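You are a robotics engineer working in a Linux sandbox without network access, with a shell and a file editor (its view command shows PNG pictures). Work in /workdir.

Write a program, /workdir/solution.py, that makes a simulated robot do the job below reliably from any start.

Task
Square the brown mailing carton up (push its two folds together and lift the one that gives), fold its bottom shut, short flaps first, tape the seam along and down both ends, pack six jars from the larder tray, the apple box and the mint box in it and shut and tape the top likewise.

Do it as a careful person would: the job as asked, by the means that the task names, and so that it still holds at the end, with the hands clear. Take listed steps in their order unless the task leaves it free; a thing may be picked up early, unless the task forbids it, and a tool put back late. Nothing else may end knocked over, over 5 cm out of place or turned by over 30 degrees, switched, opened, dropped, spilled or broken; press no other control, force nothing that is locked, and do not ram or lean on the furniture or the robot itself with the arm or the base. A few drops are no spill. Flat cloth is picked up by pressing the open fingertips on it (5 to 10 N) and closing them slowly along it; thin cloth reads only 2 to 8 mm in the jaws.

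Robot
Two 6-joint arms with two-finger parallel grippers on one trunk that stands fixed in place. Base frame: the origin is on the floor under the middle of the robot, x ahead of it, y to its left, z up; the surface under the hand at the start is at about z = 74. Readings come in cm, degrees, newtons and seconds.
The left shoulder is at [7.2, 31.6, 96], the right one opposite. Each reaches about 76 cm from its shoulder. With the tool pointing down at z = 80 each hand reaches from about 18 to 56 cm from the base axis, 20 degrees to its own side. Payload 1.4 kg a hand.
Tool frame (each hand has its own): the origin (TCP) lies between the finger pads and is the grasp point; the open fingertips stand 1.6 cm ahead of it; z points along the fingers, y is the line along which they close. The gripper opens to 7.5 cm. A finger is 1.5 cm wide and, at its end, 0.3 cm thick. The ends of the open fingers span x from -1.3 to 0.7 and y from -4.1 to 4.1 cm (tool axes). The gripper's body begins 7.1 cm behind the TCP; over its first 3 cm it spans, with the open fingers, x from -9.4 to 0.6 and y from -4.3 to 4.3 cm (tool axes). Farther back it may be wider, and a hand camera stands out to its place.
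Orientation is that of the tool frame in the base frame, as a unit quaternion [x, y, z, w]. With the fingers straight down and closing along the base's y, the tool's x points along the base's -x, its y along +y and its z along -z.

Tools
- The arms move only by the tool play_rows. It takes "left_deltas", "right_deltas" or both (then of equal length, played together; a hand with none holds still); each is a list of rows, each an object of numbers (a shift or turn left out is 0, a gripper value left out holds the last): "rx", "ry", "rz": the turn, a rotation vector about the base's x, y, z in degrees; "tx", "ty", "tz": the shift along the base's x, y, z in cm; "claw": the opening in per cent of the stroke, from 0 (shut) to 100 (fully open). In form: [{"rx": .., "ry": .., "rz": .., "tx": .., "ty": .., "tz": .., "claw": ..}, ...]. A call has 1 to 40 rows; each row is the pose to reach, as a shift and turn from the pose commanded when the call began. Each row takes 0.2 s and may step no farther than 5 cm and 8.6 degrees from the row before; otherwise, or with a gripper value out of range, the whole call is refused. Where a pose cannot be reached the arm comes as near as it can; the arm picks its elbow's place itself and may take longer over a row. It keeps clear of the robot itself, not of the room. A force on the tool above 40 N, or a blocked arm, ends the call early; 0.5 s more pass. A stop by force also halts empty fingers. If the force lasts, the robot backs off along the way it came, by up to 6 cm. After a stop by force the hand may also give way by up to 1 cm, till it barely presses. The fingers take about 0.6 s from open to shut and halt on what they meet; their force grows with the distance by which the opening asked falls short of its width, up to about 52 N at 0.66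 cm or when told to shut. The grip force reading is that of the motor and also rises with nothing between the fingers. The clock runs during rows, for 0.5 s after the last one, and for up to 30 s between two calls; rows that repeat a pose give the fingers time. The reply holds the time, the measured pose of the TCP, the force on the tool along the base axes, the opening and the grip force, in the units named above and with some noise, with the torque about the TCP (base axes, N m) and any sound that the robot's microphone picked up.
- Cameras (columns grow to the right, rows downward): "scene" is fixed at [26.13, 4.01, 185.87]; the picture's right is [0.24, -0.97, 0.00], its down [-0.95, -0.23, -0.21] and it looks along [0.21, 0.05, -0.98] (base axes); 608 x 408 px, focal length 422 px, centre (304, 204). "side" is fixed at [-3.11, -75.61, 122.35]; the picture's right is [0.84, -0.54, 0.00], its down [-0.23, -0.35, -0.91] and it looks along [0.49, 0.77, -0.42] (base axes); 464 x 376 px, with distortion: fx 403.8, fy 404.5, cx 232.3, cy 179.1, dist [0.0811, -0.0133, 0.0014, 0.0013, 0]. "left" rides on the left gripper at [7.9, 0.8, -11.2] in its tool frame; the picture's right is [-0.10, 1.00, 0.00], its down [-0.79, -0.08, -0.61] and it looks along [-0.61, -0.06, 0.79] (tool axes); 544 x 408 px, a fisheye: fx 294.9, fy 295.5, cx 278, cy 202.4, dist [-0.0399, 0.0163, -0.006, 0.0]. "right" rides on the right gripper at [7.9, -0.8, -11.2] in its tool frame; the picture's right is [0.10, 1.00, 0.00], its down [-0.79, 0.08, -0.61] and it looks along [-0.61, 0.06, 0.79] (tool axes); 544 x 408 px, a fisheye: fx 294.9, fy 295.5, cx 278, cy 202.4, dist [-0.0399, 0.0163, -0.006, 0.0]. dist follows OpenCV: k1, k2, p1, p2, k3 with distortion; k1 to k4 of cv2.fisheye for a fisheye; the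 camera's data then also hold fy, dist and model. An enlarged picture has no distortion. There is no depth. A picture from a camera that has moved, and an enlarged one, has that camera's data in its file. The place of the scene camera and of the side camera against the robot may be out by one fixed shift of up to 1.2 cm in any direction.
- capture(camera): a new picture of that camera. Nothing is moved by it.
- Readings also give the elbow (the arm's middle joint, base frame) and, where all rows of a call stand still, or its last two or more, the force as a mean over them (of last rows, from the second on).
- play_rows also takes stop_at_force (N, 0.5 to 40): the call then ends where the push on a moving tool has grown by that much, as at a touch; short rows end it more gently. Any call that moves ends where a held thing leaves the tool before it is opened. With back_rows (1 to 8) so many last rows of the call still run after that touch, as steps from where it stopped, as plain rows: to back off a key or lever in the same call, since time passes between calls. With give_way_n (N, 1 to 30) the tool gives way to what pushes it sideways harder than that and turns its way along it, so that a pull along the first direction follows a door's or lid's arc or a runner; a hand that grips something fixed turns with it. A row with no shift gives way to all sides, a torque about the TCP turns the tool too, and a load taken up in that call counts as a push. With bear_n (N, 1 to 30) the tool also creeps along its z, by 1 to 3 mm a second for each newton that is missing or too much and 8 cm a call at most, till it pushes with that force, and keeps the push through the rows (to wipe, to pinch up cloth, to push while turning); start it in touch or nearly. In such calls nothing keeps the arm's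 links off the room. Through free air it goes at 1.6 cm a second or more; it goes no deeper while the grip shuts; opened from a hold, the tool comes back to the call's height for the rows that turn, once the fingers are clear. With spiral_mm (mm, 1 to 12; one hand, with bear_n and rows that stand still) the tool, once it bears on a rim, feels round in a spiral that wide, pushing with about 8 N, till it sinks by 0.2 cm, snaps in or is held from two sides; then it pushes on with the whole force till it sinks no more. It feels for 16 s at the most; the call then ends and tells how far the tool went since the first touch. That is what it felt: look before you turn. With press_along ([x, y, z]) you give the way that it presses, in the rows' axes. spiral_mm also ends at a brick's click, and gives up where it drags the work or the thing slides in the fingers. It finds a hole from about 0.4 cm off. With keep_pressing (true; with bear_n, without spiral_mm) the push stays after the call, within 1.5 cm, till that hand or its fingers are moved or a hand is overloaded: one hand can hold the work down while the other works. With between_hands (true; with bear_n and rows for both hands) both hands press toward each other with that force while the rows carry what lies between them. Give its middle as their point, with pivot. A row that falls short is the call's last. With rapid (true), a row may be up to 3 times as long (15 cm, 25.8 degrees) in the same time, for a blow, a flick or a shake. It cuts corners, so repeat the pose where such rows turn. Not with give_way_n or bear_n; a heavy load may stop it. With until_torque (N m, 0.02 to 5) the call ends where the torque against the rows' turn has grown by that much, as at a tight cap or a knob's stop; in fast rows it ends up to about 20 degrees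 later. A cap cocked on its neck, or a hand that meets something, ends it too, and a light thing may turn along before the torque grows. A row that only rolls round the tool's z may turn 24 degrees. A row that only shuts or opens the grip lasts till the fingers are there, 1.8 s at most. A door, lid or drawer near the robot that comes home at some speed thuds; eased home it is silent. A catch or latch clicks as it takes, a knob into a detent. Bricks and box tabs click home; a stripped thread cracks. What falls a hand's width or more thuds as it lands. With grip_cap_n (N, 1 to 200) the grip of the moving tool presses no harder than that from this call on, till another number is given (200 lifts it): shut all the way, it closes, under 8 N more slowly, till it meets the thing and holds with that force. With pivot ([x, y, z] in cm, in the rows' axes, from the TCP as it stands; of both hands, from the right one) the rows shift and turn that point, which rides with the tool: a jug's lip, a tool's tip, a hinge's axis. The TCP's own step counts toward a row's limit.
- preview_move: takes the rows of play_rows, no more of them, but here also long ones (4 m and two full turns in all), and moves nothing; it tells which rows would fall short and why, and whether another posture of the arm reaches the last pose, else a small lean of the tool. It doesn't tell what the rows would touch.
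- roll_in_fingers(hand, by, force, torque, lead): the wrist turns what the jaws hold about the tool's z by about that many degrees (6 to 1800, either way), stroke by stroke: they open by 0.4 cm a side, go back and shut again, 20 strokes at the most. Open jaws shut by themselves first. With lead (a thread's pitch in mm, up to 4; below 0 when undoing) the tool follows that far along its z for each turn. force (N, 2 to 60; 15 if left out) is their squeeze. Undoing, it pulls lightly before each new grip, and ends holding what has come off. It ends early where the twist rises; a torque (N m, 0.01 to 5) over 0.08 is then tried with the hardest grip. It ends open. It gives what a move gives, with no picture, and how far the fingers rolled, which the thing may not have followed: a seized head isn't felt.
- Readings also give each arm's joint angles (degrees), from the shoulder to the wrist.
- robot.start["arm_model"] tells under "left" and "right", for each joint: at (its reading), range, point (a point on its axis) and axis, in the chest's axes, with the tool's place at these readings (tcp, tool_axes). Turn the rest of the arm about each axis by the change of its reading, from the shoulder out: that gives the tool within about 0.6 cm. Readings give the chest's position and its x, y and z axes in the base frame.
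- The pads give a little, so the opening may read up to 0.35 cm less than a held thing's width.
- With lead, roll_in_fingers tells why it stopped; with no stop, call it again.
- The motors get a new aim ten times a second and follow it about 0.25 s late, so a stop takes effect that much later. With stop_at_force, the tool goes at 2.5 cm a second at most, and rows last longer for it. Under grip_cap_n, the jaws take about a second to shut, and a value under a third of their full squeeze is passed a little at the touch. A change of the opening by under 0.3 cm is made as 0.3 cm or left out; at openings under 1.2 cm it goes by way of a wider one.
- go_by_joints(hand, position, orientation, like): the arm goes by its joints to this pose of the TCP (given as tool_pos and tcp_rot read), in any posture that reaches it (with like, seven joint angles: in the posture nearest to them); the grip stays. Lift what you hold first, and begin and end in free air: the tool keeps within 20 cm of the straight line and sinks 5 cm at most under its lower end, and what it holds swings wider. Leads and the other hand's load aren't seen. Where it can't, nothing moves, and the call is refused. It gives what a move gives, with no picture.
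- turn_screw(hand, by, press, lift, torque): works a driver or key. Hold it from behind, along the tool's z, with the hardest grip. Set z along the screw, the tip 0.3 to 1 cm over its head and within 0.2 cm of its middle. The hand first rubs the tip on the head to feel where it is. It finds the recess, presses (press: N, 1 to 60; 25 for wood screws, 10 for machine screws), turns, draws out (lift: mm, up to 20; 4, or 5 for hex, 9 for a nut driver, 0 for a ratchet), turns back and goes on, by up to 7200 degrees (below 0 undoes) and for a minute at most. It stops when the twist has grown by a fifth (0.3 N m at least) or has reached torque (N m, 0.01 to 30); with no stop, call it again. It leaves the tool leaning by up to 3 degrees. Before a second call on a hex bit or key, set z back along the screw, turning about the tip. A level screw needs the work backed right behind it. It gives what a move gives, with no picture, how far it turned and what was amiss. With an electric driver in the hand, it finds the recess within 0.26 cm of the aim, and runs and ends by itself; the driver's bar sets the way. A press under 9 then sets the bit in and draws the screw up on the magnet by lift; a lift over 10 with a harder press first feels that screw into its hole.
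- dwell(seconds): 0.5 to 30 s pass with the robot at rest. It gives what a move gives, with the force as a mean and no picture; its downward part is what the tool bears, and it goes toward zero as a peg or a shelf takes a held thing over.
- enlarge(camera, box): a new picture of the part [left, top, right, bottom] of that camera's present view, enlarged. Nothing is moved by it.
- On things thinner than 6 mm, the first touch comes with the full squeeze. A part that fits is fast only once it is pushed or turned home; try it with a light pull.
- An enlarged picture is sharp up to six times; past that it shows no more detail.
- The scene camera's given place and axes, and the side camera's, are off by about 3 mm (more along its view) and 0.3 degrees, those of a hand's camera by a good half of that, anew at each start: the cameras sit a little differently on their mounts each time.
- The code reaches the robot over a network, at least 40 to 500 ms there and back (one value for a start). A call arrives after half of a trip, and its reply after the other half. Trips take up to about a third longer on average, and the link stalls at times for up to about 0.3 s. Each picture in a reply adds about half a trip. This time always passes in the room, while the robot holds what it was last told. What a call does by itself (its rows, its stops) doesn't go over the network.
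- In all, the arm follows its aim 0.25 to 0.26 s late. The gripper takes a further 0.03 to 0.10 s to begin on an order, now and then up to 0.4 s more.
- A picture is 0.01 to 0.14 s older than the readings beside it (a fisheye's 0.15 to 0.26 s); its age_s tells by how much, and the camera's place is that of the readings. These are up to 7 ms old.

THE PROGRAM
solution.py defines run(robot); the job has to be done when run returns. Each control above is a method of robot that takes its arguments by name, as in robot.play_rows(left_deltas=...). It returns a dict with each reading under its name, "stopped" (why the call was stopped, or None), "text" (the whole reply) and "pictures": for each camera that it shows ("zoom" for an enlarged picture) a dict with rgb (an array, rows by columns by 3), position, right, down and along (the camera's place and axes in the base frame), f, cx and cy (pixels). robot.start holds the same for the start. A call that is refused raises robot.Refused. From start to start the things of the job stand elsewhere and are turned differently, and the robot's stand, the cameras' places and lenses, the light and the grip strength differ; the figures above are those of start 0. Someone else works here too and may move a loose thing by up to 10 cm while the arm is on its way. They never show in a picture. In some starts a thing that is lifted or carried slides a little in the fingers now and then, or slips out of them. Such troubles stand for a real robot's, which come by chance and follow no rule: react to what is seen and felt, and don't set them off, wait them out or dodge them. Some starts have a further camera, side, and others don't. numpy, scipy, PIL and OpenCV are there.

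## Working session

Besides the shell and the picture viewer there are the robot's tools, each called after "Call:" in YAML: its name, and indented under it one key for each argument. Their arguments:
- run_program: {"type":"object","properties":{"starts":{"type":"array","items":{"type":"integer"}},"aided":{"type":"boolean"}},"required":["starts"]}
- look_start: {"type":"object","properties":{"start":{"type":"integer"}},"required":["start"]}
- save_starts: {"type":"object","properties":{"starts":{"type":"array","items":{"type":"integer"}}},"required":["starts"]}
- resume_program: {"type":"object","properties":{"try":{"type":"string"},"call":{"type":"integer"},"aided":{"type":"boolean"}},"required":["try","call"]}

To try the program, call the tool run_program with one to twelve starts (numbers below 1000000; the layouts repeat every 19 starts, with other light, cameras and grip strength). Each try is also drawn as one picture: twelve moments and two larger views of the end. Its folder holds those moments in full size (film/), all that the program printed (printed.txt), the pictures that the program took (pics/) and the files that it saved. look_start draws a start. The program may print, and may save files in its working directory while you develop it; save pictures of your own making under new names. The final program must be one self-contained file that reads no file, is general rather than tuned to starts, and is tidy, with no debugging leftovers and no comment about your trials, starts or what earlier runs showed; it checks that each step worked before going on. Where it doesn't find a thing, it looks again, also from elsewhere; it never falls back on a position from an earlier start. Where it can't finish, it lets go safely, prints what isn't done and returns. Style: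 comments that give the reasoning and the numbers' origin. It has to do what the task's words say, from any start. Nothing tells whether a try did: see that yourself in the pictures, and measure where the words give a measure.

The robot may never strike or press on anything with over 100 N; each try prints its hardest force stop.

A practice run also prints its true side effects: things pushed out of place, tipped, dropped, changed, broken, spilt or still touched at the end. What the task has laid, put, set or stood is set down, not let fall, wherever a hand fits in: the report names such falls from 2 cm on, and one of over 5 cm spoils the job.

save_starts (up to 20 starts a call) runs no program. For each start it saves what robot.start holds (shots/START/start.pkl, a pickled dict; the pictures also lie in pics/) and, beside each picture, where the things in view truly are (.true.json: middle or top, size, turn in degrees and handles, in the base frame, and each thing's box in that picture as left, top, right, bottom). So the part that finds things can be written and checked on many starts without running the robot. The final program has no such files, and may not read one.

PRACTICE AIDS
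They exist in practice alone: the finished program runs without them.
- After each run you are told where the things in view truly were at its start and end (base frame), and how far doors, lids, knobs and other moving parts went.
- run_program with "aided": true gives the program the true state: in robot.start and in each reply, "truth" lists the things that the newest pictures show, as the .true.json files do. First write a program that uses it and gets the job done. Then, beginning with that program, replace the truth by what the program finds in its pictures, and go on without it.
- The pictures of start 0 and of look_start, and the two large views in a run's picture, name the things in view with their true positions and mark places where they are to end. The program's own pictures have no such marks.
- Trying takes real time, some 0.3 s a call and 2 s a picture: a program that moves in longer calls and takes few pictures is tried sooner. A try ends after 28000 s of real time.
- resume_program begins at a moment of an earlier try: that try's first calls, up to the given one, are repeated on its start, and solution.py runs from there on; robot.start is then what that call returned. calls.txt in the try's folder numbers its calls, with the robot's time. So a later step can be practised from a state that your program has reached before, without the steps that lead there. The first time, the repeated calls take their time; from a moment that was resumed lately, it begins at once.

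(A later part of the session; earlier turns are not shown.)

```bash
cd /workdir && cat src/h_bench.py
```

```text
# ------------------------------------------------------------ handling things

PARK = {s: Pose((14, 56 * hand_sign(s), 98), down(60 * hand_sign(s))) for s in SIDES}
READY = {s: Pose((27, 42 * hand_sign(s), 100), down(20 * hand_sign(s), 15)) for s in SIDES}
BOXES = {"apple box": "red", "mint box": "green"}


class Bench:
    """What stands on the bench, and the handling of single things."""

    def __init__(self, robot):
        self.rig = Rig(robot)
        self.things = self.rig.obstacles
        self.in_hand = {}

    @property
    def carton(self):
        return self.things["carton"]

    def loose(self, kind=Thing):
        return [t for t in self.things.values() if isinstance(t, kind)]

    # ---- looking

    def map(self):
        bench = map_bench(self.rig)
        middle = bench.seen & (np.abs(bench.points[..., 1]) < 45) & (np.abs(bench.points[..., 0] - 55) < 20)
        bench.wood = self.rig.wood["scene"] = wood_tint(bench.rgb[middle])
        return bench

    def survey(self):
        rig = self.rig
        rig.move(**PARK, step=4.5, turn=8.2)
        bench = self.map()
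        inside = np.abs(find_flat_carton(bench).inv()(bench.points))
        calibrate(rig, bench, bench.seen & ((inside[..., 0] > FLAT_WIDE / 2 + 3) | (inside[..., 1] > FLAT_LONG / 2 + 3)))
        self.corner = vec(*find_bench_edges(bench))
        # The instruction card stands at the back of the bench, 52 cm or more behind its edge.
        self.things["card"] = Block(Pose((self.corner[0] + 57, 0, TABLE)), (10, 200, 70))
        rig.move(**PARK, step=4.5, turn=8.2)
        self.take_stock(self.map())

    def support(self, points):
        """How far these points are inside the bench's front edge and right end."""
        return np.min(np.atleast_2d(points)[:, :2] - self.corner)

    def on_bench(self, point, depth=56):
        """The things of the job stand within 50 cm of the bench's edge and 112 cm of its right end; a fall may add 6."""
        return self.support(point) > 0 and np.all(point[:2] < self.corner + (depth, depth + 62))

    def take_stock(self, bench):
        """Finds the things of the job on a map of the bench."""
        def find(things, floor=TABLE, others=()):
            fits = things[0].rests[0].sightings(bench, vec(*self.corner + (25, 56), TABLE), 56, floor, others)
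            poses = [pose for _, pose in fits if self.on_bench(pose.p, 50)]
            if len(poses) < len(things):
                raise Failed("cannot find the " + things[-1].name)
            for thing, pose in zip(things, poses):
                self.things[thing.name], thing.pose = thing, pose
            return things

        self.things["carton"] = tube(find_flat_carton(bench), FLAT)
        gun = find([Gun("tape gun")])
        places_ = [jar.centre for jar in find([Jar("jar %d" % k) for k in range(1, 7)], TABLE + TRAY_FLOOR, gun)]
        low, high = np.min(places_, 0)[:2], np.max(places_, 0)[:2]
        self.things["tray"] = Block(Pose((*(low + high) / 2, TABLE + 0.7)), (*high - low + 10, 1.4))
        for name, colour in BOXES.items():
            find([Box(name, colour)], TABLE, gun)

    def over_carton(self, point):
        return not self.carton.lying and np.all(np.abs(self.carton.pose.inv()(point)[:2]) < (HALF_LONG, HALF_WIDE))

    def in_carton(self, point):
        return self.over_carton(point) and self.carton.height == ON_BOTTOM and self.carton.angles[FIRST] < 30

    def in_tray(self, point):
        """How far a point is inside the tray's rim."""
        tray = self.things["tray"]
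        return np.min((tray.half - np.abs(tray.pose.inv()(point)))[:2])

    def floor_under(self, point):
        if self.over_carton(point):
            return TABLE + (FLOOR if self.in_carton(point) else self.carton.height + 0.25)
        return TABLE + TRAY_FLOOR * (self.in_tray(point) > 0)

    def search(self, thing, view, near, half, fallen=False):
        """Where a view shows a thing within half cm of a place, not counting the others: None if it doesn't."""
        others = [t for t in self.loose() if t is not thing and not t.fallen]
        hidden = [t for t in others if fallen or not isinstance(t, type(thing))]
        floor, fits = TABLE if fallen else self.floor_under(near), []
        for rest in thing.rests if fallen else [thing.rest]:
            for score, pose in rest.sightings(view, near, half, floor, hidden, [thing.pose] * (not fallen), self.on_bench):
                centre = pose(thing.middle)
                if self.on_bench(centre) and all(np.linalg.norm(centre - t.centre) > 3 for t in others):
                    # Of the poses that look the same, the one nearest to the last; and on the surface that is there.
                    turn = rotvec(thing.pose.R @ pose.R.T)[2] * (rest is thing.rest)
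                    pose = pose.turned(EZ, rest.period * round(turn / rest.period) if rest.period else turn, centre)
                    sight = centre - view.pose.p
                    fits.append((score, pose.shifted(sight / sight[2] * (self.floor_under(centre) - floor))))
        self.note("fits", thing.name, [(round(float(s), 2), p(thing.middle).round(1).tolist()) for s, p in fits[:6]])
        return max(fits, key=lambda f: f[0] if fallen else -change(f[1], thing.pose), default=(0, None))[1]

    def clear_view(self, poses):
        for side, arm in self.rig.arms.items():
            if not arm.push.any():
                self.rig.travel(side, poses[side])

    def wide_views(self, near):
        """Views of the bench with the place that each is searched round: from above, then from a hand held high."""
        self.clear_view(PARK)
        yield self.map(), vec(*self.corner + (25, 56), TABLE), 62
        for point in [near] + [vec(self.corner[0] + 28, y, TABLE) for y in (-55, -20, 20, 50)]:
            side = SIDES[int(point[1] < 0)]
            toward = heading(point - vec(6, 30 * hand_sign(side), 0))
            self.make_way(side)
            self.rig.travel(side, eased(side, Pose((*(point - 8 * level(toward))[:2], 101), down(toward))), 100)
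            yield self.rig.look(side), point, 28

    def refind(self, thing, side=None):
        """Looks where a thing is now, and tells how far it has moved: from the hand over it, else from above with the
        hands out of the way, and at last all over the bench, in whatever way it may lie."""
        rig, found = self.rig, None
        if side and not thing.fallen:
            found = self.search(thing, rig.look(side), thing.centre, 7)
        if found is None and not thing.fallen:
            self.clear_view(READY)
            found = self.search(thing, rig.close_up(thing.centre, 26), thing.centre, 20)
        if found is None:
            thing.fallen = True
            found = next(filter(None, (self.search(thing, *view, True) for view in self.wide_views(thing.centre))), None)
        if found is None:
            raise Failed("cannot find the " + thing.name)
        moved, thing.pose, thing.fallen = change(thing.pose, found), found, False
        return moved

    # ---- room

    def margins(self, work, ignore=()):
        """One by one: the support, the room to the joint limits (4 degrees count as 1 cm), and the distance to other things."""
        if len(work.feet):
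            yield self.support(work.feet)
        for side, pose, _ in work.holds:
            yield self.rig.arms[side].room(pose) / 4
            yield own_room(side, pose)
        others = [thing for name, thing in self.things.items() if name not in ignore]
        for balls in itertools.chain(work.shapes, (arm_and_hand(*hold) for hold in work.holds)):
            yield min(thing.distance(balls) for thing in others)

    def opening(self, thing, grip, pose):
        """The claw for going round a thing; there is little room in the carton."""
        return claw_for(thing.jaws(grip) + (1.2 if self.in_carton(pose(thing.middle)) else 3))

    def reach(self, side, thing, grip, pose=None):
        """The margins for taking a thing by a grip, or for setting it down so at another place."""
        pose = pose or thing.pose
        hold, claw = pose @ grip, self.opening(thing, grip, pose)
        hand = placed(hold, hand_shape(round(STROKE * claw / 100, 1)))
        yield 5 * (np.min(hand[:, 2] - hand[:, 3]) - TABLE)       # half a centimetre over the bench is ample
        holds = [hold, hold.shifted(HOVER * EZ)] + [backed_off(hold, HOVER)] * underhand(hold)
        yield from self.margins(Work([(side, pose, claw) for pose in holds], [], []), (thing.name, "tray", "bench"))

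    def handiest(self, side, thing, grips, pose=None):
        """The first of these grips that is handy, or else the best one; and its margin."""
        return best(grips, lambda g: self.reach(side, thing, g, pose), 1.0)

    def free_places(self, thing, rests, count=40):
        """Poses in which a thing would have room on the bench or on the tray, the nearest first."""
        others = [t for name, t in self.things.items() if name not in (thing.name, "tray", "bench")]
        radius = np.linalg.norm(thing.balls[:, :3] - thing.middle, axis=1).max()
        near = Pose((min(thing.centre[0], 42), thing.centre[1], TABLE))
        points = (p.p for p in places(np.arange(20, 61, 3), np.arange(-60, 61, 3), [0], near))
        points = (p for p in points if self.support(p) > 5 and abs(self.in_tray(p)) > 3.2 and not self.over_carton(p)
                  and min(t.distance(np.array([[*p + 3 * EZ, min(radius, 6)]])) for t in others) > 1.5)
        for point in itertools.islice(points, count):
            for rest, yaw in itertools.product(rests, range(0, 360, 30)):
                pose = place(*point[:2], yaw, self.floor_under(point)) @ rest.pose
                if min(t.distance(thing.shape(pose)) for t in others) > 1.5:
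                    yield pose

    # ---- taking and putting

    def take(self, side, thing, grips):
        """Lifts a thing by the first grip that is handy, and tells which that was; None if there is none."""
        rig, arm, rest, misses = self.rig, self.rig.arms[side], thing.rest, 0
        for _ in range(6):
            grip, margin = self.handiest(side, thing, grips)
            if margin < 0.4 or thing.rest is not rest:
                return None
            claw, above = self.opening(thing, grip, thing.pose), backed_off(thing.pose @ grip, HOVER)
            rig.travel(side, above, claw)
            # A gun on edge is placed better by the scene camera than by the hand's slanting view.
            if not isinstance(rest, Askew) and self.refind(thing, side) > 1.2:
                continue
            hold = thing.pose @ grip
            rig.travel(side, above, claw)
            rig.move(**{side: backed_off(hold, 3.5)}, step=2)
            if not rig.move(**{side: hold}, step=1, hold=1, stop_at_force=18):
                rig.move(**{side: hold}, claw=0, hold=2, grip_cap_n=thing.squeeze)
                if abs(arm.gap - thing.jaws(grip)) < 0.6:
                    thing.home = thing.home or thing.pose
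                    self.in_hand[side] = self.things.pop(thing.name), grip
                    arm.carry(thing.shape(grip.inv()), grip.inv()(thing.middle), thing.weight, arm.gap)
                    rig.move(**{side: hold.shifted(HOVER * EZ)}, step=2)
                    return grip
            rig.move(**{side: arm.aim}, claw=claw, hold=1, grip_cap_n=200)
            rig.move(**{side: backed_off(hold, HOVER)}, step=2)
            thing.fallen, misses = True, misses + 1
            if misses == 2:
                break
            self.refind(thing)
        raise Failed("cannot get hold of the " + thing.name)

    def lower(self, side, hold):
        """Sinks a held thing to just over its place; tells whether it got there, or nearly so if it hangs lower than it did."""
        touched = self.rig.move(**{side: hold.shifted(0.8 * EZ)}, step=1.5, stop_at_force=14)
        return not touched or self.rig.arms[side].at.p[2] - hold.p[2] < self.in_hand[side][0].slack

    def let_go(self, side, pose, opening=2.0):
        """Stands the held thing down from just over its place, opens the fingers and lifts them off it."""
        rig, arm = self.rig, self.rig.arms[side]
        thing, grip = self.in_hand.pop(side)
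        hold = pose @ grip
        arm.carry()
        self.things[thing.name], thing.pose = thing, pose
        thing.fallen = isinstance(thing.rest, Askew)      # it may go over from there
        # Heights are known to 0.35 cm; the arm yields by that much at about 6 N.
        hold = Pose((*hold.p[:2], max(hold.p[2] - 0.3, arm.aim.p[2] - (0.2 if arm.adrift else 1.1))), hold.R)
        rig.move(**{side: hold}, step=0.5, hold=1)
        rig.move(**{side: arm.aim}, claw=claw_for(thing.jaws(grip) + opening), hold=2, grip_cap_n=200)
        rig.move(**{side: backed_off(hold, 3)}, step=2)

    def put(self, side, pose, anyhow=False):
        """Sets the held thing down at a pose; anyhow, on whatever it meets there."""
        thing, grip = self.in_hand[side]
        hold, self.rig.arms[side].held = pose @ grip, thing.shape(grip.inv())
        self.rig.travel(side, hold.shifted(HOVER * EZ))
        if not self.lower(side, hold) and not anyhow:
            raise Failed("something is in the way of the " + thing.name)
        self.let_go(side, pose)
        self.rig.move(**{side: backed_off(self.rig.arms[side].aim, HOVER - 3)})

    def usable(self, thing, pose, holds=None):
        """Those of the holds (side, grip), or of all that there are, by which a thing can be handled at this pose."""
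        holds = itertools.product(SIDES, thing.grips()) if holds is None else holds
        return (hold for hold in holds if all(m > 0.5 for m in self.reach(hold[0], thing, hold[1], pose)))

    def make_way(self, side):
        """Takes the other hand aside, unless it holds something down."""
        other = SIDES[side == "left"]
        if not self.rig.arms[other].push.any():
            self.rig.travel(other, READY[other])

    def drag(self, thing):
        """Rubber fingertips on a thing hold better than it does on the bench: draws it to where it can be gripped."""
        def room(shift):
            yield self.support(thing.centre + shift) - 3
            yield from self.margins(Work([], [thing.shape(thing.pose.shifted(t * shift)) for t in (0.4, 0.7, 1)], []), (thing.name, "bench"))
            # Toward the middle of the arms' reach, and where there is a choice of grips.
            choice = len(list(itertools.islice(self.usable(thing, thing.pose.shifted(0.8 * shift), holds), 6)))
            yield 1 - abs((thing.centre + shift)[0] - 40) / 40 + choice / 4

        def margins(hold):
            side, first = hold
            yield from self.margins(Work([(side, first.shifted(d), 0) for d in (0 * EZ, shift, 4 * EZ)], [], []), (thing.name,))
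            yield 2 * thing.distance(arm_and_hand(side, first.shifted(2 * EZ), 0))

        rig, holds = self.rig, list(itertools.product(SIDES, thing.grips()))
        shift, spare = best((d * level(h) for d in (6, 10, 14, 18) for h in range(0, 360, 15)), room)
        (side, first), margin = best(((side, tip_at(thing.top, down(toward + roll, lean, toward))) for lean in range(0, 61, 10)
                                      for side in SIDES for toward in range(-90, 91, 30) for roll in (0, 45, -45, 90, -90)), margins)
        self.note("drag", thing.name, side, thing.top, shift, first.R[:, 2], margin)
        if margin < 0.5 or spare < -1:
            raise Failed("the %s is out of reach" % thing.name)
        self.make_way(side)
        rig.travel(side, first.shifted(4 * EZ), 0)
        rig.move(**{side: first.shifted(2 * EZ)}, step=1)
        first = first.shifted((rig.feel({side: first.shifted(0.8 * EZ)}, most=2.3).get(side, -2) + 0.8) * EZ)
        # Twice its weight, and the 2.5 N that the joints' friction takes.
        press = min(2 * thing.weight + 2.5, 7)
        rig.move(**{side: first}, push=-press * EZ, rows=2)
        thing.home, thing.pose, thing.fallen = thing.home or thing.pose, thing.pose.shifted(shift), True
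        rig.move(**{side: first.shifted(shift)}, push=(2.5 + press / 2) * unit(shift) - press * EZ, step=1)
        rig.move(**{side: first.shifted(shift + 5 * EZ)}, push=0)
        self.refind(thing)

    def shift(self, thing, goals):
        """Moves a thing to one of these poses; or else to a place where it can be gripped anew to get there."""
        def best_move(poses):
            return best(((pose, hold) for pose in poses for hold in now), lambda m: itertools.chain(
                self.reach(m[1][0], thing, m[1][1], m[0]), self.reach(m[1][0], thing, m[1][1])), 1.2)

        now = list(self.usable(thing, thing.pose))
        move, margin = best_move(goals)
        if now and margin <= 0.5:
            last = list({h: 0 for goal in goals[::1 + len(goals) // 12] for h in self.usable(thing, goal)})
            rests = list(dict.fromkeys([*thing.rests[:2], thing.rest]))
            move, margin = best_move(p for p in self.free_places(thing, rests) if any(self.usable(thing, p, last)))
        self.note("shift", thing.name, len(now), margin, move and (move[1][0], move[0](thing.middle).round(1), move[0].R[2].round(1)))
        if margin <= 0.5:
            return self.drag(thing)
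        pose, (side, grip) = move
        self.make_way(side)
        if self.take(side, thing, [grip]):
            self.put(side, pose)
        if thing.fallen:
            self.refind(thing)

    def bring(self, thing, goal):
        for _ in range(5):
            if change(thing.pose, goal) <= 2:
                return
            self.shift(thing, [goal])
        raise Failed("the %s cannot be brought to its place" % thing.name)

    def fetch(self, side, thing, grips):
        """Lifts a thing by one of these grips; if it lies on its side or too far off, it is first set down anew."""
        for _ in range(6):
            grip = thing.rest is thing.rests[0] and self.take(side, thing, grips)
            if grip:
                return grip
            goals = (p for p in self.free_places(thing, thing.rests[:1]) if self.handiest(side, thing, grips, p)[1] > 0.9)
            self.shift(thing, list(itertools.islice(goals, 200)))
        raise Failed("the %s is out of reach" % thing.name)

    def right_gun(self, gun):
        """Brings the gun to lie on its plate within reach. Set down at up to 50 degrees from that, it goes over by itself;
        from its hub it gets there by way of standing on its roll and roller."""
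        def roomy(pose):
            return any(all(m > 2 for m in self.reach(side, gun, grip, pose)) for side in SIDES for grip in (HANDLE_GRIPS[0], TAPE_GRIP))

        for _ in range(9):
            self.note("right gun", gun.pose(HUB), gun.pose.R[2])
            if gun.rest is gun.rests[0] and any(self.usable(gun, gun.pose)):
                return
            flat = list(filter(roomy, self.free_places(gun, gun.rests[:1], 60)))
            goals = [tilted(pose, angle) for angle in (0, 22, 36, 50) for pose in flat]
            if gun.pose.R[2, 2] < -0.4:
                goals += self.free_places(gun, [Askew(ON_ROLL[1])], 60)
            self.shift(gun, goals)
        raise Failed("the tape gun cannot be laid on its plate")

    def withdraw(self, side):
        """Frees a hand and takes it clear. What it still holds is set down; what it has lost is noted as fallen."""
        rig, arm = self.rig, self.rig.arms[side]
        arm.contact = TIP
        if side in self.in_hand and arm.jaws and not arm.lost_load():
            thing, grip = self.in_hand[side]
            thing.pose = arm.at @ grip.inv()
            rig.move(**{side: arm.aim.shifted(2 * EZ)}, push=0, step=1)
            pose, margin = best(self.free_places(thing, thing.rests), lambda p: self.reach(side, thing, grip, p), 1.2)
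            self.put(side, pose if margin > 0.4 else thing.home, anyhow=True)
        elif side in self.in_hand:
            thing, grip = self.in_hand.pop(side)
            self.things[thing.name], thing.fallen = thing, True
            thing.pose = place(*(arm.at @ grip.inv()).p[:2], 0) @ thing.rests[0].pose
        pinching = arm.gap > 0.15 and arm.claw < 1
        arm.carry()
        if pinching or arm.adrift or arm.push.any():
            rig.move(**{side: arm.aim}, claw=claw_for(arm.gap + 1.2) if pinching else None, push=0, rows=3, grip_cap_n=200)
            # Flaps spring up round the fingers that leave them, so over the carton the hand rises till it is clear of any.
            tip, rise = arm.at(TIP), 2.5
            if "carton" in self.things and self.over_carton(tip):
                rise = max(rise, TABLE + self.carton.height + HINGE_TO_EDGE + 1.5 - tip[2])
            rig.move(**{side: eased(side, arm.aim.shifted(rise * EZ), room=2)}, step=1, hold=1)
            arm.catch_up()
        rig.travel(side, READY[side])
```

```bash
cd /workdir && sed -n 1,330p src/i_job.py
```

```text
# ------------------------------------------------------------------- the job

class Job(Bench):
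    def __init__(self, robot):
        Bench.__init__(self, robot)
        self.packed = {}      # each packed thing's pose in the carton's frame
        self.parking = None
        # Should the present step be broken off: other ways in which the carton may then be, and the flap that was in work.
        self.maybe, self.in_work = [], []

    # ---- planning

    def plan(self):
        """Chooses where the carton is squared, taped and packed, and where the gun waits meanwhile."""
        gun = self.things["tape gun"]
        gone = ("carton", "bench", gun.name)
        squaring, bottom, laying, top = squaring_work(), sealing_work(ON_FLAPS), laying_work(), sealing_work(ON_BOTTOM)

        def sealing_place(work, height, near):
            def margins(frame):
                if height == ON_BOTTOM:     # the packed carton has to leave the gun's own place free
                    yield gun.distance(placed(frame, work.shapes[0]))
                yield from self.margins(work.at(frame), gone)
                yield self.corner_hold(frame, height, gone)[1]
            return best(places(np.arange(34, 49), np.arange(-14, 9), range(110, 139, 4), near), margins)

        self.standing, a = sealing_place(bottom, ON_FLAPS, place(42, -7, 126))
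        self.upright, b = sealing_place(top, ON_BOTTOM, place(40, -2, 122))

        def lane_margins(flat):
            yield from self.margins(squaring.at(flat), gone)
            yield self.slant_for(tube(flat, 90), self.standing, gone)[1]

        def spot_margins(spot):
            yield from self.margins(laying.at(spot), gone)
            yield self.slant_for(laid_down(spot), self.upright, gone)[1]

        self.lane, c = best(places(np.arange(40, 53, 1.5), np.arange(-24, 9, 1.5), range(-15, 16, 5), self.flat), lane_margins)
        self.spot, d = best(places(np.arange(38, 53, 2), np.arange(-14, 5, 2), range(100, 126, 5), place(42, -6, 115)), spot_margins)
        works = [squaring.at(self.lane), bottom.at(self.standing), laying.at(self.spot), top.at(self.upright)]
        balls = np.vstack([b for w in works for b in w.shapes[:2] + [arm_and_hand(*hold) for hold in w.holds]])
        taken = Balls(balls[balls[:, 2] - balls[:, 3] < TABLE + 9])
        grip, _ = self.handiest("right", gun, gun.grips())

        def parking_margins(pose):
            yield self.support(pose(np.array([HUB, ROLLER, (-1, 0, 0)]))) - 1
            for g in (TAPE_GRIP, grip):
                yield from self.reach("right", gun, g, pose)
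            yield from self.margins(Work([], [gun.shape(pose)], []), ("bench", gun.name))
            yield taken.distance(gun.shape(pose))

        self.parking, e = best(places(np.arange(16, 55, 2), np.arange(-66, -10, 2), range(-180, 180, 10),
                                      place(35, -46, 60, TABLE + GUN_Z)), parking_margins)
        self.note("margins", a, b, c, d, e)
        if min(a, b, c, d, e) < -0.5:
            raise Failed("there is no room on the bench to work in")

    def slant_for(self, carton, goal, ignore=("carton", "bench")):
        """The slant at which the left hand can best raise the carton, and its margin."""
        return best(SLANTS, lambda s: self.margins(raising_work(carton, goal, s), ignore))

    def corner_hold(self, frame, height, ignore=("carton", "bench")):
        """The left hand's hold that keeps farthest from the gun on its way round the near end, and its margin."""
        guns = [frame @ gun_at(height, *s) for s in ((8, 1.2, 25), *ROUND_CORNER, (12.55, -5, 50), (12.55, -5, 36))]
        swept = Balls(np.vstack([b for g in guns for b in (
            placed(g, Gun.balls), placed(g @ TAPE_GRIP, hand_shape(2.2)), arm_shape("right", g @ TAPE_GRIP))]))

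        def margins(hold):
            yield swept.distance(arm_shape("left", hold)) - 1.8     # the handle's end sways by that much
            yield swept.distance(placed(hold, hand_shape(0.0))) - 0.5
            yield from self.margins(Work([("left", hold, 0)], [], []), ignore)

        return best([frame @ hold for hold in corner_holds(height)], margins)

    # ---- keeping track of the carton

    def see_carton(self, others=(), flaps=(), skews=()):
        """Fits the carton, or one of the other ways in which it may be, to a new picture; tells how far it has moved."""
        rig, before = self.rig, self.carton

        def look(guesses, half, reach, turn, share=0.05):
            view = rig.close_up(guesses[0].middle, half)
            edges = EdgeMap(view, silhouette(view, np.vstack([arm.shape(arm.at) for arm in rig.arms.values()]), 0.5))
            fits = [fit_carton(edges, guess, reach, turn, flaps, skews) for guess in guesses]
            # A lying carton's outline finds up to 6 cm more of edge on a standing one than that does itself.
            fit = max(fits, key=lambda f: f.score + 6 * (f is fits[0]))
            self.note("fit", view, fit)
            # Where it is expected, little has to show: seen from straight above, an open carton is hardly more than its rim.
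            least = np.interp(min(change(fit.carton.pose, guess.pose) for guess in [before, *others]), [1, 4], [0.01, share])
            return fit.carton if fit.share > least else None

        if any(arm.push.any() for arm in rig.arms.values()):
            found = look([before], 24, 4, 12.5) or before      # with a hand pressing on it, it cannot have gone far
        else:
            found = look([before, *others], 24, 12, 25) or look([before, *others], 40, 24, 90, 0.09)
            if found is not None and np.linalg.norm(found.middle - before.middle) > 5:
                found = look([found], 24, 4, 12.5, 0.035)
        if found is None:
            raise Failed("cannot make out the carton")
        self.things["carton"] = found
        for name, pose in self.packed.items():
            self.things[name].pose = self.carton.pose @ pose
        return change(before.pose, found.pose)

    def hover(self, claw, **poses):
        """Brings the hands to poses in the carton's frame, following the carton if it is moved meanwhile."""
        for _ in range(4):
            for side, pose in poses.items():
                self.rig.travel(side, self.carton.pose @ pose, claw[side] if isinstance(claw, dict) else claw)
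            if self.see_carton() < 2:
                return
        raise Failed("the carton does not keep still")

    def slide(self, goal, holds, slack=1.0, press=3, above=3):
        """Drags the carton to where the goal is, under shut fingertips whose holds on its top are given in its frame."""
        rig, up = self.rig, self.carton.pose.R[2]

        def off():
            return max(np.linalg.norm(self.carton.middle - goal.middle) / 1.3, self.carton.pose.gap(goal.pose)[1] / 3.5) / slack

        for arm in rig.arms.values():
            arm.contact = TIP
        for _ in range(4):
            if off() < 1:
                return
            self.hover(0, **{s: hold.shifted(above * up) for s, hold in holds.items()})
            before = self.carton
            rig.move(**{s: before.pose @ hold.shifted(0.8 * up) for s, hold in holds.items()}, step=1)
            rise = rig.feel({s: before.pose @ hold for s, hold in holds.items()})
            start, end = ({s: c.pose @ hold.shifted(rise.get(s, -0.5) * up) for s, hold in holds.items()} for c in (before, goal))
            # The joints' friction takes 2.5 N a hand, and the carton's half of what presses on it.
            pull = {s: (2.5 + press / 2) * unit(end[s].p - start[s].p) * min(1, start[s].gap(end[s])[0] / 2) for s in SIDES}
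            rig.move(**start, push=-press * EZ, rows=2)
            rig.move(**end, push={s: pull[s] - press * EZ for s in SIDES}, step=1.2, turn=3)
            rig.move(**end, push=-press * EZ)
            rig.move(**{s: p.shifted((above + 1) * EZ) for s, p in end.items()}, push=0)
            self.things["carton"] = goal
            self.see_carton([before])
        if off() > 2.3:
            raise Failed("the carton cannot be slid to its place")

    # ---- squaring

    @property
    def flat(self):
        """The frame of the carton as it lies flat, or lay before its walls were raised."""
        return self.carton.pose @ tube(Pose(), 90 + self.carton.skew).pose.inv()

    def on_flat(self, **poses):
        """From the flat carton's frame to that of the carton."""
        return {side: self.carton.pose.inv() @ self.flat @ pose for side, pose in poses.items()}

    def raise_walls(self):
        """Pushes the folds together and lifts the right one, whose short wall lies underneath and so can swing up.
        Tells by how much the right hand felt the bench to be higher than thought."""
        rig, left, right, begin = self.rig, self.rig.left, self.rig.right, 90 + self.carton.skew
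        rise = dict(left=0, right=0)

        def hands(angle, apart=0.0, up=0.0):
            return dict(left=self.flat @ left_stop(apart, rise["left"] + up), right=self.flat @ right_lift(angle, apart, rise["right"] + up))

        def press(angle, force, **how):
            poses = hands(angle)
            way = unit(poses["left"](LEFT_STOP) - poses["right"](RIGHT_LIFT))
            rig.move(**poses, push=dict(left=-force * way, right=force * way), rows=3, **how)
            return np.linalg.norm(left.at(LEFT_STOP) - right.at(RIGHT_LIFT))

        for force in (13, 18, 24):
            if begin < 12:
                self.slide(tube(self.lane, begin), self.on_flat(left=drag("left"), right=drag("right")))
            left.contact, right.contact = LEFT_STOP, RIGHT_LIFT
            self.hover(dict(left=0, right=100), **self.on_flat(left=left_stop(1.2, 3.5), right=right_lift(begin, 1.2, 3.5)))
            rig.move(**hands(begin, 1.2, 0.6), step=1.5)
            if begin >= 12:
                break
            touch = hands(FLAT, 1.2)
            rise.update(rig.feel(dict(left=touch["left"], right=touch["right"].shifted(-0.75 * EZ))))
            rig.move(**hands(FLAT, 1.2), push=0)
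            rig.move(**hands(FLAT), step=0.4)
            span = press(FLAT, 6, step=0.5, hold=1)
            press(10, 6, step=0.5)
            press(10, force, step=0.5, hold=1)
            press(16, force - 2, step=0.8)
            # At 28 degrees the folds are 1.1 cm nearer to each other; a carton that only tilts keeps its length.
            shrunk = span - press(28, force - 5, step=0.8)
            self.note("shrunk", rise, span, shrunk)
            if shrunk > 0.6:
                break
            press(FLAT, 3, step=0.8)
            rig.move(**hands(FLAT, 1.2), push=0)
            rig.move(**hands(FLAT, 1.2, 3.5))
            rise.update(left=0, right=0)
            self.see_carton()
        else:
            raise Failed("the carton's folds do not give")
        for angle, force in ((max(begin, 38), 6), (max(begin, 50), 4), (max(begin, 70), 3), (90, 2)):
            press(angle, force, step=0.8)
        self.things["carton"] = tube(self.flat, 90)
        self.see_carton()
        return rise["right"]

    def square(self):
        for _ in range(3):
            if self.carton.skew > -15:
                return
            self.set_creases()
        if self.carton.skew <= -15:
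            raise Failed("the carton does not stay square")

    def set_creases(self):
        rig = self.rig
        self.maybe = [tube(self.lane, angle) for angle in (FLAT, 45, 90)]
        rise = self.raise_walls()

        # The creases spring back by some 43 degrees, so the walls are folded that far past square and held a while.
        def astride(angle, **how):
            return self.flat @ right_straddle(angle, **how).shifted(rise * EZ)

        axes = self.flat.R
        rig.move(right=[astride(90, lean=29, drop=1.0), astride(92)], step=0.8, turn=4)
        rig.move(right=astride(92), push=axes @ vec(0, 2, -7), rows=3)
        rig.move(left=rig.left.aim.shifted(axes @ vec(0, 3, 3)), push=0)
        rig.travel("left", READY["left"])
        rig.move(right=[astride(a) for a in np.arange(96, 133, 4)], push=axes @ vec(0, 1, -6), step=1)
        rig.call("dwell", seconds=8)
        rig.move(right=[astride(115)] + [astride(a).shifted(axes @ vec(0, -1, 1)) for a in (100, 85)], push=0, step=0.8)
        rig.move(right=rig.right.aim.shifted(axes @ vec(-3, -4, 4)))
        rig.travel("right", READY["right"])
        self.see_carton(self.maybe[:2], skews=LYING_SKEWS)

    def stand(self, goal):
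        """Takes the lying carton by the upper one of the flaps that face the robot and stands it up, these flaps on top.
        A standing one is moved by the same flap."""
        rig, arm, height = self.rig, self.rig.left, self.carton.height

        def there():
            return not self.carton.lying and change(self.carton.pose, goal) < 5

        if there():
            return
        self.square()
        arm.contact = TIP
        slant, _ = self.slant_for(self.carton, goal)
        hold = flap_hold(height, slant, 18 * self.carton.lying)
        self.hover(100, left=hold.shifted(-5 * hold.R[:, 2]))
        before, grip = self.carton, self.carton.pose @ hold
        path = raising(before, goal, slant)
        self.maybe = [before, before.changed(goal), before.changed(tip_at(
            vec(*goal.p[:2], TABLE + HALF_WIDE + CARD / 2), goal.R @ rot(EX, -90), vec(0, 0, height - DEEP / 2)))]
        rig.move(left=grip, step=1.5)
        rig.move(left=grip, claw=0, hold=4, grip_cap_n=20)
        if not 0.1 < arm.gap < 1:
            raise Failed("cannot get hold of the carton's flap")
        arm.carry(jaws=arm.gap)
        rig.move(left=path, step=1.5, turn=5)
        end = goal @ flap_hold(height, slant, 0)
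        rig.move(left=end, step=0.5, turn=3)
        arm.carry()
        self.things["carton"] = before.changed(goal)
        rig.move(left=end, claw=50, hold=2, grip_cap_n=200)
        rig.move(left=end.shifted(-5 * end.R[:, 2]))
        rig.travel("left", READY["left"])
        self.see_carton(self.maybe[::2], skews=STANDING_SKEWS if height == ON_FLAPS else ())
        if not there():
            raise Failed("the carton does not stand where it should")

    # ---- folding

    def spread_long(self):
        """A long flap that leans in by 3 degrees bars the short ones; bent outward by 20, it springs back to upright."""
        poses = spreading(self.carton.height)
        self.hover(0, right=poses[0].shifted(4 * EZ))
        self.rig.move(right=[self.carton.pose @ p for p in poses + [poses[0].shifted(4 * EZ)]], step=2)

    def fold_short(self, flap):
        """Folds a short flap past level, after which it rests at about 60 degrees."""
        rig, arm, height, out = self.rig, self.rig.right, self.carton.height, FACING[flap]
        for attempt in range(4):
            begin = max(self.carton.angles[flap], 0)
            if begin > 40:
                return
            if attempt:
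                self.spread_long()
            arm.contact, self.in_work = vec(-2, 0, 0), [flap]
            back = [short_fold(flap, height, begin).shifted(2.5 * EZ)]
            self.hover(0, right=back[0])
            frame = self.carton.pose
            rig.move(right=frame @ short_fold(flap, height, begin).shifted(0.6 * EZ))
            rows = [(frame @ short_fold(flap, height, a), 0,
                     -frame.R @ (np.interp(a, [0, 30, 90], [1.5, 3.2, 4]) * EZ + np.interp(a, [0, 30, 90], [0.5, 0.9, 0]) * out))
                    for a in np.linspace(begin, 105, 19)]
            rig.play(dict(right=rows[:8]))
            self.note("short", flap, arm.at.p[2] - arm.aim.p[2])
            if arm.at.p[2] - arm.aim.p[2] < 1.5:      # a flap that has stayed upright holds the hand 2 cm too high by now
                rig.play(dict(right=rows[8:] + rows[-1:] * 8))
                back = [short_fold(flap, height, a) for a in (85, 65)] + [short_fold(flap, height, 60).shifted(4.5 * EZ)]
                self.carton.angles[flap] = 60
            rig.move(right=[frame @ p for p in back], push=0, step=1.5)
            self.see_carton(flaps=[flap])
        if self.carton.angles[flap] <= 40:
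            raise Failed("a short flap does not fold")

    def fork_rows(self, flap, angles):
        """The left hand's rows for a long flap. The jaws only follow changes of 0.3 cm or more."""
        rows, gap = [], STROKE * self.rig.left.claw / 100
        for angle in angles:
            pose, wanted = fork(flap, self.carton.height, angle)
            rows.append((self.carton.pose @ pose, claw_for(gap), -np.interp(angle, [10, 25, 50, 65], [6, 5.1, 5.1, 6]) * EZ))
            gap = wanted if abs(wanted - gap) > 0.33 else gap
        return rows + [(rows[-1][0], claw_for(gap), rows[-1][2])] * 2

    def start_long(self, flap):
        """Sets the left hand astride a long flap and folds it a little over half way."""
        rig, arm, height = self.rig, self.rig.left, self.carton.height
        self.in_work = [flap]
        wide, opening = fork(flap, height, 0, 4.5 - fork(flap, height, 0)[1])
        self.hover(claw_for(opening), left=wide.shifted(5.6 * EZ))
        rig.move(left=self.carton.pose @ wide.shifted(0.7 * EZ), step=1.2)
        pose, opening = fork(flap, height, 0)
        outer = np.sign(FACING[flap] @ pose.R[:, 1])
        arm.contact = vec(0.5, 1.5 * outer, 0)
        rig.move(left=self.carton.pose @ pose, claw=claw_for(opening), push=-4 * EZ, rows=3, hold=1)
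        arm.contact = vec(0.5, outer, 0.5)
        rig.play(dict(left=self.fork_rows(flap, np.linspace(0, 52, 12))))
        self.carton.angles[flap] = 52
        self.see_carton(flaps=[flap])
        if self.carton.angles[flap] < 25:
            raise Failed("a long flap does not fold")
```

```bash
cd /workdir && sed -n 331,644p src/i_job.py
```

```text
    def fold_first(self):
        """A long flap jams on a short one that is not level, so the right hand bars both till the first lies over them."""
        rig, height = self.rig, self.carton.height
        rig.right.contact = vec(-5, 0, -1.55)
        rig.move(right=self.carton.pose @ bar(height, 5.5), claw=0)
        rig.move(right=self.carton.pose @ bar(height, -0.5), push=-5 * EZ, step=0.8)
        self.carton.angles[:2] = 95, 95
        self.start_long(FIRST)
        rises = (-0.5, -0.5, 0.5, 3, 5.5, 6, 6, 6, 6, 6, 6)
        rig.play(dict(left=self.fork_rows(FIRST, (52, 55, 57, 58, 62, 68, 75, 82, 90)),
                      right=[(self.carton.pose @ bar(height, r), 0, -5 * EZ * (r < 0)) for r in rises]))

    def fold(self):
        """Shuts the four flaps, the short ones first, and leaves the left hand holding the long ones down."""
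        rig, left, right, height = self.rig, self.rig.left, self.rig.right, self.carton.height
        if min(self.carton.angles[FIRST:]) > 36:
            return self.press_long()
        above_pin = Pose((-3, 0, height + 8), down(-90, 24))
        if self.carton.angles[FIRST] > 36:
            self.start_long(FIRST)
            rig.play(dict(left=self.fork_rows(FIRST, np.linspace(52, 90, 9))))
            rig.travel("right", self.carton.pose @ above_pin, 0)
        else:
            if height == ON_BOTTOM:     # the hands have brushed the flaps while packing
                self.spread_long()
            else:
                self.stand(self.standing)
            self.fold_short(FAR)
            self.fold_short(NEAR)
            self.hover(0, right=bar(height, 5.5))
            self.fold_first()
            rig.move(right=self.carton.pose @ above_pin)
        self.carton.angles[:3] = 90, 90, 90
        self.see_carton()

        # Pinning that flap with 14 N also holds the carton against the push on the second.
        right.contact = TIP_EDGE
        rig.move(right=self.carton.pose @ pin(height).shifted(1.5 * EZ), step=2)
        rig.move(right=self.carton.pose @ pin(height), push=-3 * EZ, step=0.5)
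        rig.move(right=right.aim, push=-14 * EZ, rows=3)
        self.check_level(right, "first")
        rig.move(left=left.aim.shifted(self.carton.pose.R @ vec(1, 0, 2.5)), push=0, step=1)
        rig.move(left=left.aim.shifted(self.carton.pose.R @ vec(9, 0, 4)))
        self.start_long(SECOND)
        rig.play(dict(left=self.fork_rows(SECOND, np.linspace(52, 90, 9))))
        left.contact = TIP_EDGE
        rig.move(left=left.aim, push=-20 * EZ, rows=3)
        rig.move(right=self.carton.pose @ pin(height).shifted(4 * EZ), push=0, step=1.2)
        self.carton.angles[SECOND] = 90
        right.contact = TIP
        self.check_level(left, "second")
        if self.astray:
            raise Failed("the carton has left its place")

    @property
    def station(self):
        return self.standing if self.carton.height == ON_FLAPS else self.upright

    @property
    def astray(self):
        """Folding shifts the carton by up to 3 cm; from 5 on, the arms would meet in taping it."""
        return change(self.carton.pose, self.station) > 4.5

    def check_level(self, arm, which):
        """A hand that presses a flap shut has to end on the lid; one that stays behind has a fingertip caught in the seam."""
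        miss = arm.at(arm.contact) - arm.aim(arm.contact)
        self.note("level", which, miss[2], miss @ self.carton.pose.R[:, 1])
        if miss[2] > 1.5 or arm is self.rig.left and abs(miss @ self.carton.pose.R[:, 1]) > 1.5:
            raise Failed("the %s long flap does not shut" % which)

    def press_long(self):
        """Both long flaps, which rest about half shut, are pressed level by the left hand's two fingertips."""
        rig, height = self.rig, self.carton.height
        if self.astray:
            # A flap takes 5 N to hold down there, and the packed carton weighs 11 N.
            holds = {s: lid_drag(s, height, 3) for s in SIDES}
            self.slide(self.carton.changed(self.station), holds, 1.6, 8 if height == ON_FLAPS else 13, 6)
            rig.travel("right", READY["right"])
        pose, gap = fork(SECOND, height, 90, 1.5)
        rig.left.contact = TIP_EDGE
        self.hover(claw_for(gap), left=pose.shifted(7.5 * EZ))
        rig.move(left=self.carton.pose @ pose, push=-7 * EZ, step=0.8)
        rig.move(left=rig.left.aim, push=-20 * EZ, rows=3)
        self.carton.angles = [90] * 4
        self.check_level(rig.left, "second")

    # ---- taping

    def fetch_gun(self, gun):
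        """Brings the gun to the carton's far end, hanging as it should."""
        for _ in range(3):
            if self.take("right", gun, [TAPE_GRIP]) is None:
                raise Failed("the tape gun is out of reach")
            self.hover(0, right=gun_at(self.carton.height, *gun_start(self.carton.height)) @ TAPE_GRIP)
            if gun_sits_right(self.rig.look("right"), self.rig.right.at @ TAPE_GRIP.inv()):
                return
            self.put("right", self.parking)
        raise Failed("the tape gun keeps sliding in the fingers")

    def lay_strip(self):
        """One strip, with the left hand on the shut flaps and the gun in the right."""
        rig = self.rig
        strip = Strip(rig, self.carton)
        whole = strip.begin()
        if whole:
            # The tape now holds the flaps; the left hand makes way and holds the carton by its corner.
            corner, _ = self.corner_hold(self.carton.pose, self.carton.height)
            rig.move(left=rig.left.aim.shifted(2.5 * EZ), push=0, step=1)
            rig.move(left=corner.shifted(2 * EZ), claw=0)
            rig.move(left=corner, step=0.7)
            rig.move(left=corner, push=-15 * EZ, rows=3)
            whole = strip.end()
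        self.note("strip", whole, strip.harder)
        self.carton.taped = whole
        strip.let_up()
        rig.move(left=rig.left.aim.shifted(2.5 * EZ), push=0, step=1)
        rig.move(left=rig.left.aim.shifted(4 * EZ - 3 * rig.left.aim.R[:, 2]), step=1.5)
        rig.travel("left", READY["left"])
        strip.leave()
        rig.right.contact = rig.left.contact = TIP

    def tape(self):
        gun = self.things["tape gun"]
        if not self.carton.taped:
            if not self.rig.left.push.any():
                if self.astray or self.handiest("right", gun, [TAPE_GRIP])[1] < 0.8:
                    self.bring(gun, self.parking)
                self.fold()
            self.fetch_gun(gun)
            self.lay_strip()
            self.put("right", self.parking)
        self.bring(gun, self.parking)
        self.see_carton([self.carton.released()])
        if not self.carton.taped:
            raise Failed("the tape does not hold the flaps from end to end")

    # ---- turning over

    def lay_down(self):
        """A fingertip on each end wall, to one side of the carton's weight: lifted, it swings onto its side by itself."""
        rig = self.rig
        # Where it was taped, the right hand cannot get round its far end.
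        self.slide(self.carton.changed(self.spot @ BEFORE_PINCH), {s: lid_drag(s) for s in SIDES}, 2.2)
        for side in SIDES:
            rig.arms[side].contact = PINCH_TIPS[side]
        self.hover(0, **{s: beside_pinch(s, Pose(PINCH)) for s in SIDES})
        self.maybe = [self.carton, laid_down(self.spot), Carton(self.spot @ Pose((0, -10, 0)), ON_BOTTOM)]

        def hands(*axes, apart=0.0):
            return {s: [pinch(s, axis, apart) for axis in axes] for s in SIDES}

        def squeeze(axis):
            return {s: -7 * hand_sign(s) * axis.R[:, 0] for s in SIDES}

        first = self.carton.pose @ Pose(PINCH)
        rig.move(**hands(first, apart=1.5))
        rig.move(**hands(first), step=0.6)
        rig.move(**hands(first), push=squeeze(first), rows=4, hold=1)
        rig.move(**hands(first.shifted((PINCH_CLEAR - PINCH[2]) * EZ)), step=1)
        # If it hangs short of level, the flaps' edge lands first: the hands go forward as they sink, so that it need not slide.
        high, *sinking, last = (self.spot @ Pose((0, y, z)) for y, z in ((3, PINCH_CLEAR), (3, 15.5), (-1, 12.8), (0, PINCH_LYING - 0.2)))
        rig.move(**hands(high), push=squeeze(high), step=1.2, turn=3, hold=3)
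        rig.move(**hands(*sinking, last), step=0.8)
        rig.move(**hands(last, apart=0.3), push=0, rows=3)
        rig.move(**hands(last, apart=2))
        rig.move(**{s: beside_pinch(s, last) for s in SIDES})
        self.things["carton"] = laid_down(self.spot)
        for side in SIDES:
            rig.arms[side].contact = TIP
            rig.travel(side, READY[side])
        self.see_carton(self.maybe[::2])

    def turn_over(self):
        if self.carton.height == ON_FLAPS:
            self.lay_down()
        if self.carton.height == ON_FLAPS:
            raise Failed("the carton does not turn over")
        self.stand(self.upright)

    # ---- packing

    def pack(self, side, names, slot):
        """Packs one of the named things: one that has been begun with, else the nearest that is handy."""
        rig, arm = self.rig, self.rig.arms[side]
        choice = sorted((self.things[n] for n in names if n not in self.packed), key=lambda t: (t.home is None, t.centre[0]))
        thing, tall = choice[0], choice[0].tall
        grips = [top_grip(yaw, slot.lean) for yaw in (sorted(range(-180, 180, 15), key=abs) if isinstance(thing, Jar) else (0, 180))]
        if thing.home is None:
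            thing = next((t for t in choice if self.handiest(side, t, grips)[1] > 0.8), thing)
        self.make_way(side)
        grip = self.fetch(side, thing, grips)
        hold = slot_pose(slot, tall) @ top_grip(0, slot.lean)
        self.see_carton()
        # The way in: half way to the middle and 1.5 cm over the flaps' edges, tilted if the arm needs it; then over its place.
        over = self.carton.pose @ hold.shifted(vec(-slot.x / 2, -slot.y / 2, ON_BOTTOM + HINGE_TO_EDGE + 1.5 - FLOOR))
        entry = eased(side, over, over(0, 0, tall))
        rig.travel(side, entry)
        # Should it land on a rim, it is tried a little to the middle, to the empty end, and to either side.
        for shift in ((0, 0), -0.6 * unit((slot.x, slot.y)), (-0.7, 0), (-0.3, 0.7), (-0.3, -0.7), (0.6, 0)):
            frame = self.carton.pose
            way_down = frame @ hold.shifted(vec(slot.dx + shift[0], slot.dy + shift[1], 0))
            above = way_down.shifted(7.8 * EZ)
            above = eased(side, above, above(0, 0, tall), 3)
            rig.move(**{side: above}, step=2, turn=5, hold=1)
            if arm.adrift:
                arm.catch_up()
            if self.lower(side, way_down):
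                break
            self.note("blocked", frame.inv()(arm.at.p) - hold.p)
            rig.move(**{side: arm.aim.shifted(1.5 * EZ)})
            self.see_carton()
        else:
            raise Failed("the %s does not go into the carton" % thing.name)
        hold = frame @ hold
        rig.move(**{side: Pose((*hold.p[:2], arm.aim.p[2]), hold.R)}, step=0.7)
        self.let_go(side, hold @ grip.inv(), 0.5)
        rig.move(**{side: [above, entry]}, step=2.5)
        # It was felt to go down to the floor. Glare or a flap may hide it now, so it is amiss only if it is seen lying.
        view = rig.look(side)
        found = self.search(thing, view, thing.centre, 5) or self.search(thing, view, thing.centre, 7, True)
        self.note("packed", thing.name, found and frame.inv()(found.p) - frame.inv()(thing.pose.p))
        thing.pose = found or thing.pose
        if thing.rest is not thing.rests[0]:
            raise Failed("the %s has fallen over in the carton" % thing.name)
        self.packed[thing.name] = frame.inv() @ thing.pose

    def close_top(self):
        for name in self.packed:
            del self.things[name]
        self.packed = {}
        self.fold()

    def return_gun(self):
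        gun = self.things["tape gun"]
        self.bring(gun, gun.home)
        self.clear_view(READY)
        self.refind(gun)
        if change(gun.pose, gun.home) > 3.5:
            raise Failed("the tape gun is not back in its place")

    # ---- the whole

    def steps(self):
        jars = ["jar %d" % k for k in range(1, 7)]
        return [("look the bench over", self.survey), ("find room to work in", self.plan),
                ("move the tape gun aside", lambda: self.bring(self.things["tape gun"], self.parking)),
                ("square the carton up", self.square), ("stand it bottom up", lambda: self.stand(self.standing)),
                ("fold the bottom shut", self.fold), ("tape the bottom", self.tape), ("turn the carton over", self.turn_over),
                *[("pack jar %d" % (k + 1), functools.partial(self.pack, "left", jars, SLOTS[k])) for k in range(6)],
                *[("pack the " + name, functools.partial(self.pack, "right", [name], slot)) for name, slot in zip(BOXES, SLOTS[6:])],
                ("fold the top shut", self.close_top), ("tape the top", self.tape), ("put the tape gun back", self.return_gun)]

    def recover(self):
        """Takes both hands clear and looks how things stand."""
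        if self.parking and not self.carton.taped and max(self.carton.angles) > 60:
            # The flaps spring back, unless the beginning of a strip holds them.
            self.maybe, self.things["carton"] = [self.carton] * (min(self.carton.angles) == 90), self.carton.released()
        for side in reversed(SIDES):
            self.withdraw(side)
        if self.parking is None:
            return
        stiff = self.carton.taped or self.carton.height == ON_BOTTOM
        self.see_carton(self.maybe, self.in_work, () if stiff else LYING_SKEWS if self.carton.lying else STANDING_SKEWS)
        gun = self.things["tape gun"]
        if gun.fallen:
            for box in self.loose(Box):     # it may have hit them as it fell
                box.fallen = True
            self.refind(gun)
        for thing in self.loose():
            # What cannot be found now may lie hidden by the gun; it is looked for again when it is needed.
            with contextlib.suppress(Failed):
                if thing.fallen:
                    self.refind(thing)
        self.right_gun(gun)

    def persist(self, step, tries=5):
        """Does a step. Each one starts from how things stand, so after a mishap it is simply begun again."""
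        for attempt in range(tries):
            try:
                if attempt:
                    self.recover()
                step()
                self.maybe, self.in_work = [], []
                return
            except Failed as mishap:
                self.note("MISHAP", mishap)
                if attempt == tries - 1:
                    raise

    def give_up(self):
        """Lets go of everything, and puts the gun back if that can still be done."""
        with contextlib.suppress(Failed):
            self.persist(self.recover, 1)
        gun = self.things.get("tape gun")
        if gun and gun.home:
            with contextlib.suppress(Failed):
                self.persist(self.return_gun, 2)
        for side in SIDES:
            with contextlib.suppress(Failed):
                self.withdraw(side)


def run(robot):
    job = Job(robot)
    steps = job.steps()
    for k, (name, step) in enumerate(steps):
        try:
            job.persist(step)
        except Failed as reason:
            job.give_up()
            print("Not done: %s (%s)." % (", ".join(name for name, _ in steps[k:]), reason))
            return
    print("Done: the carton is packed and taped.")
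```

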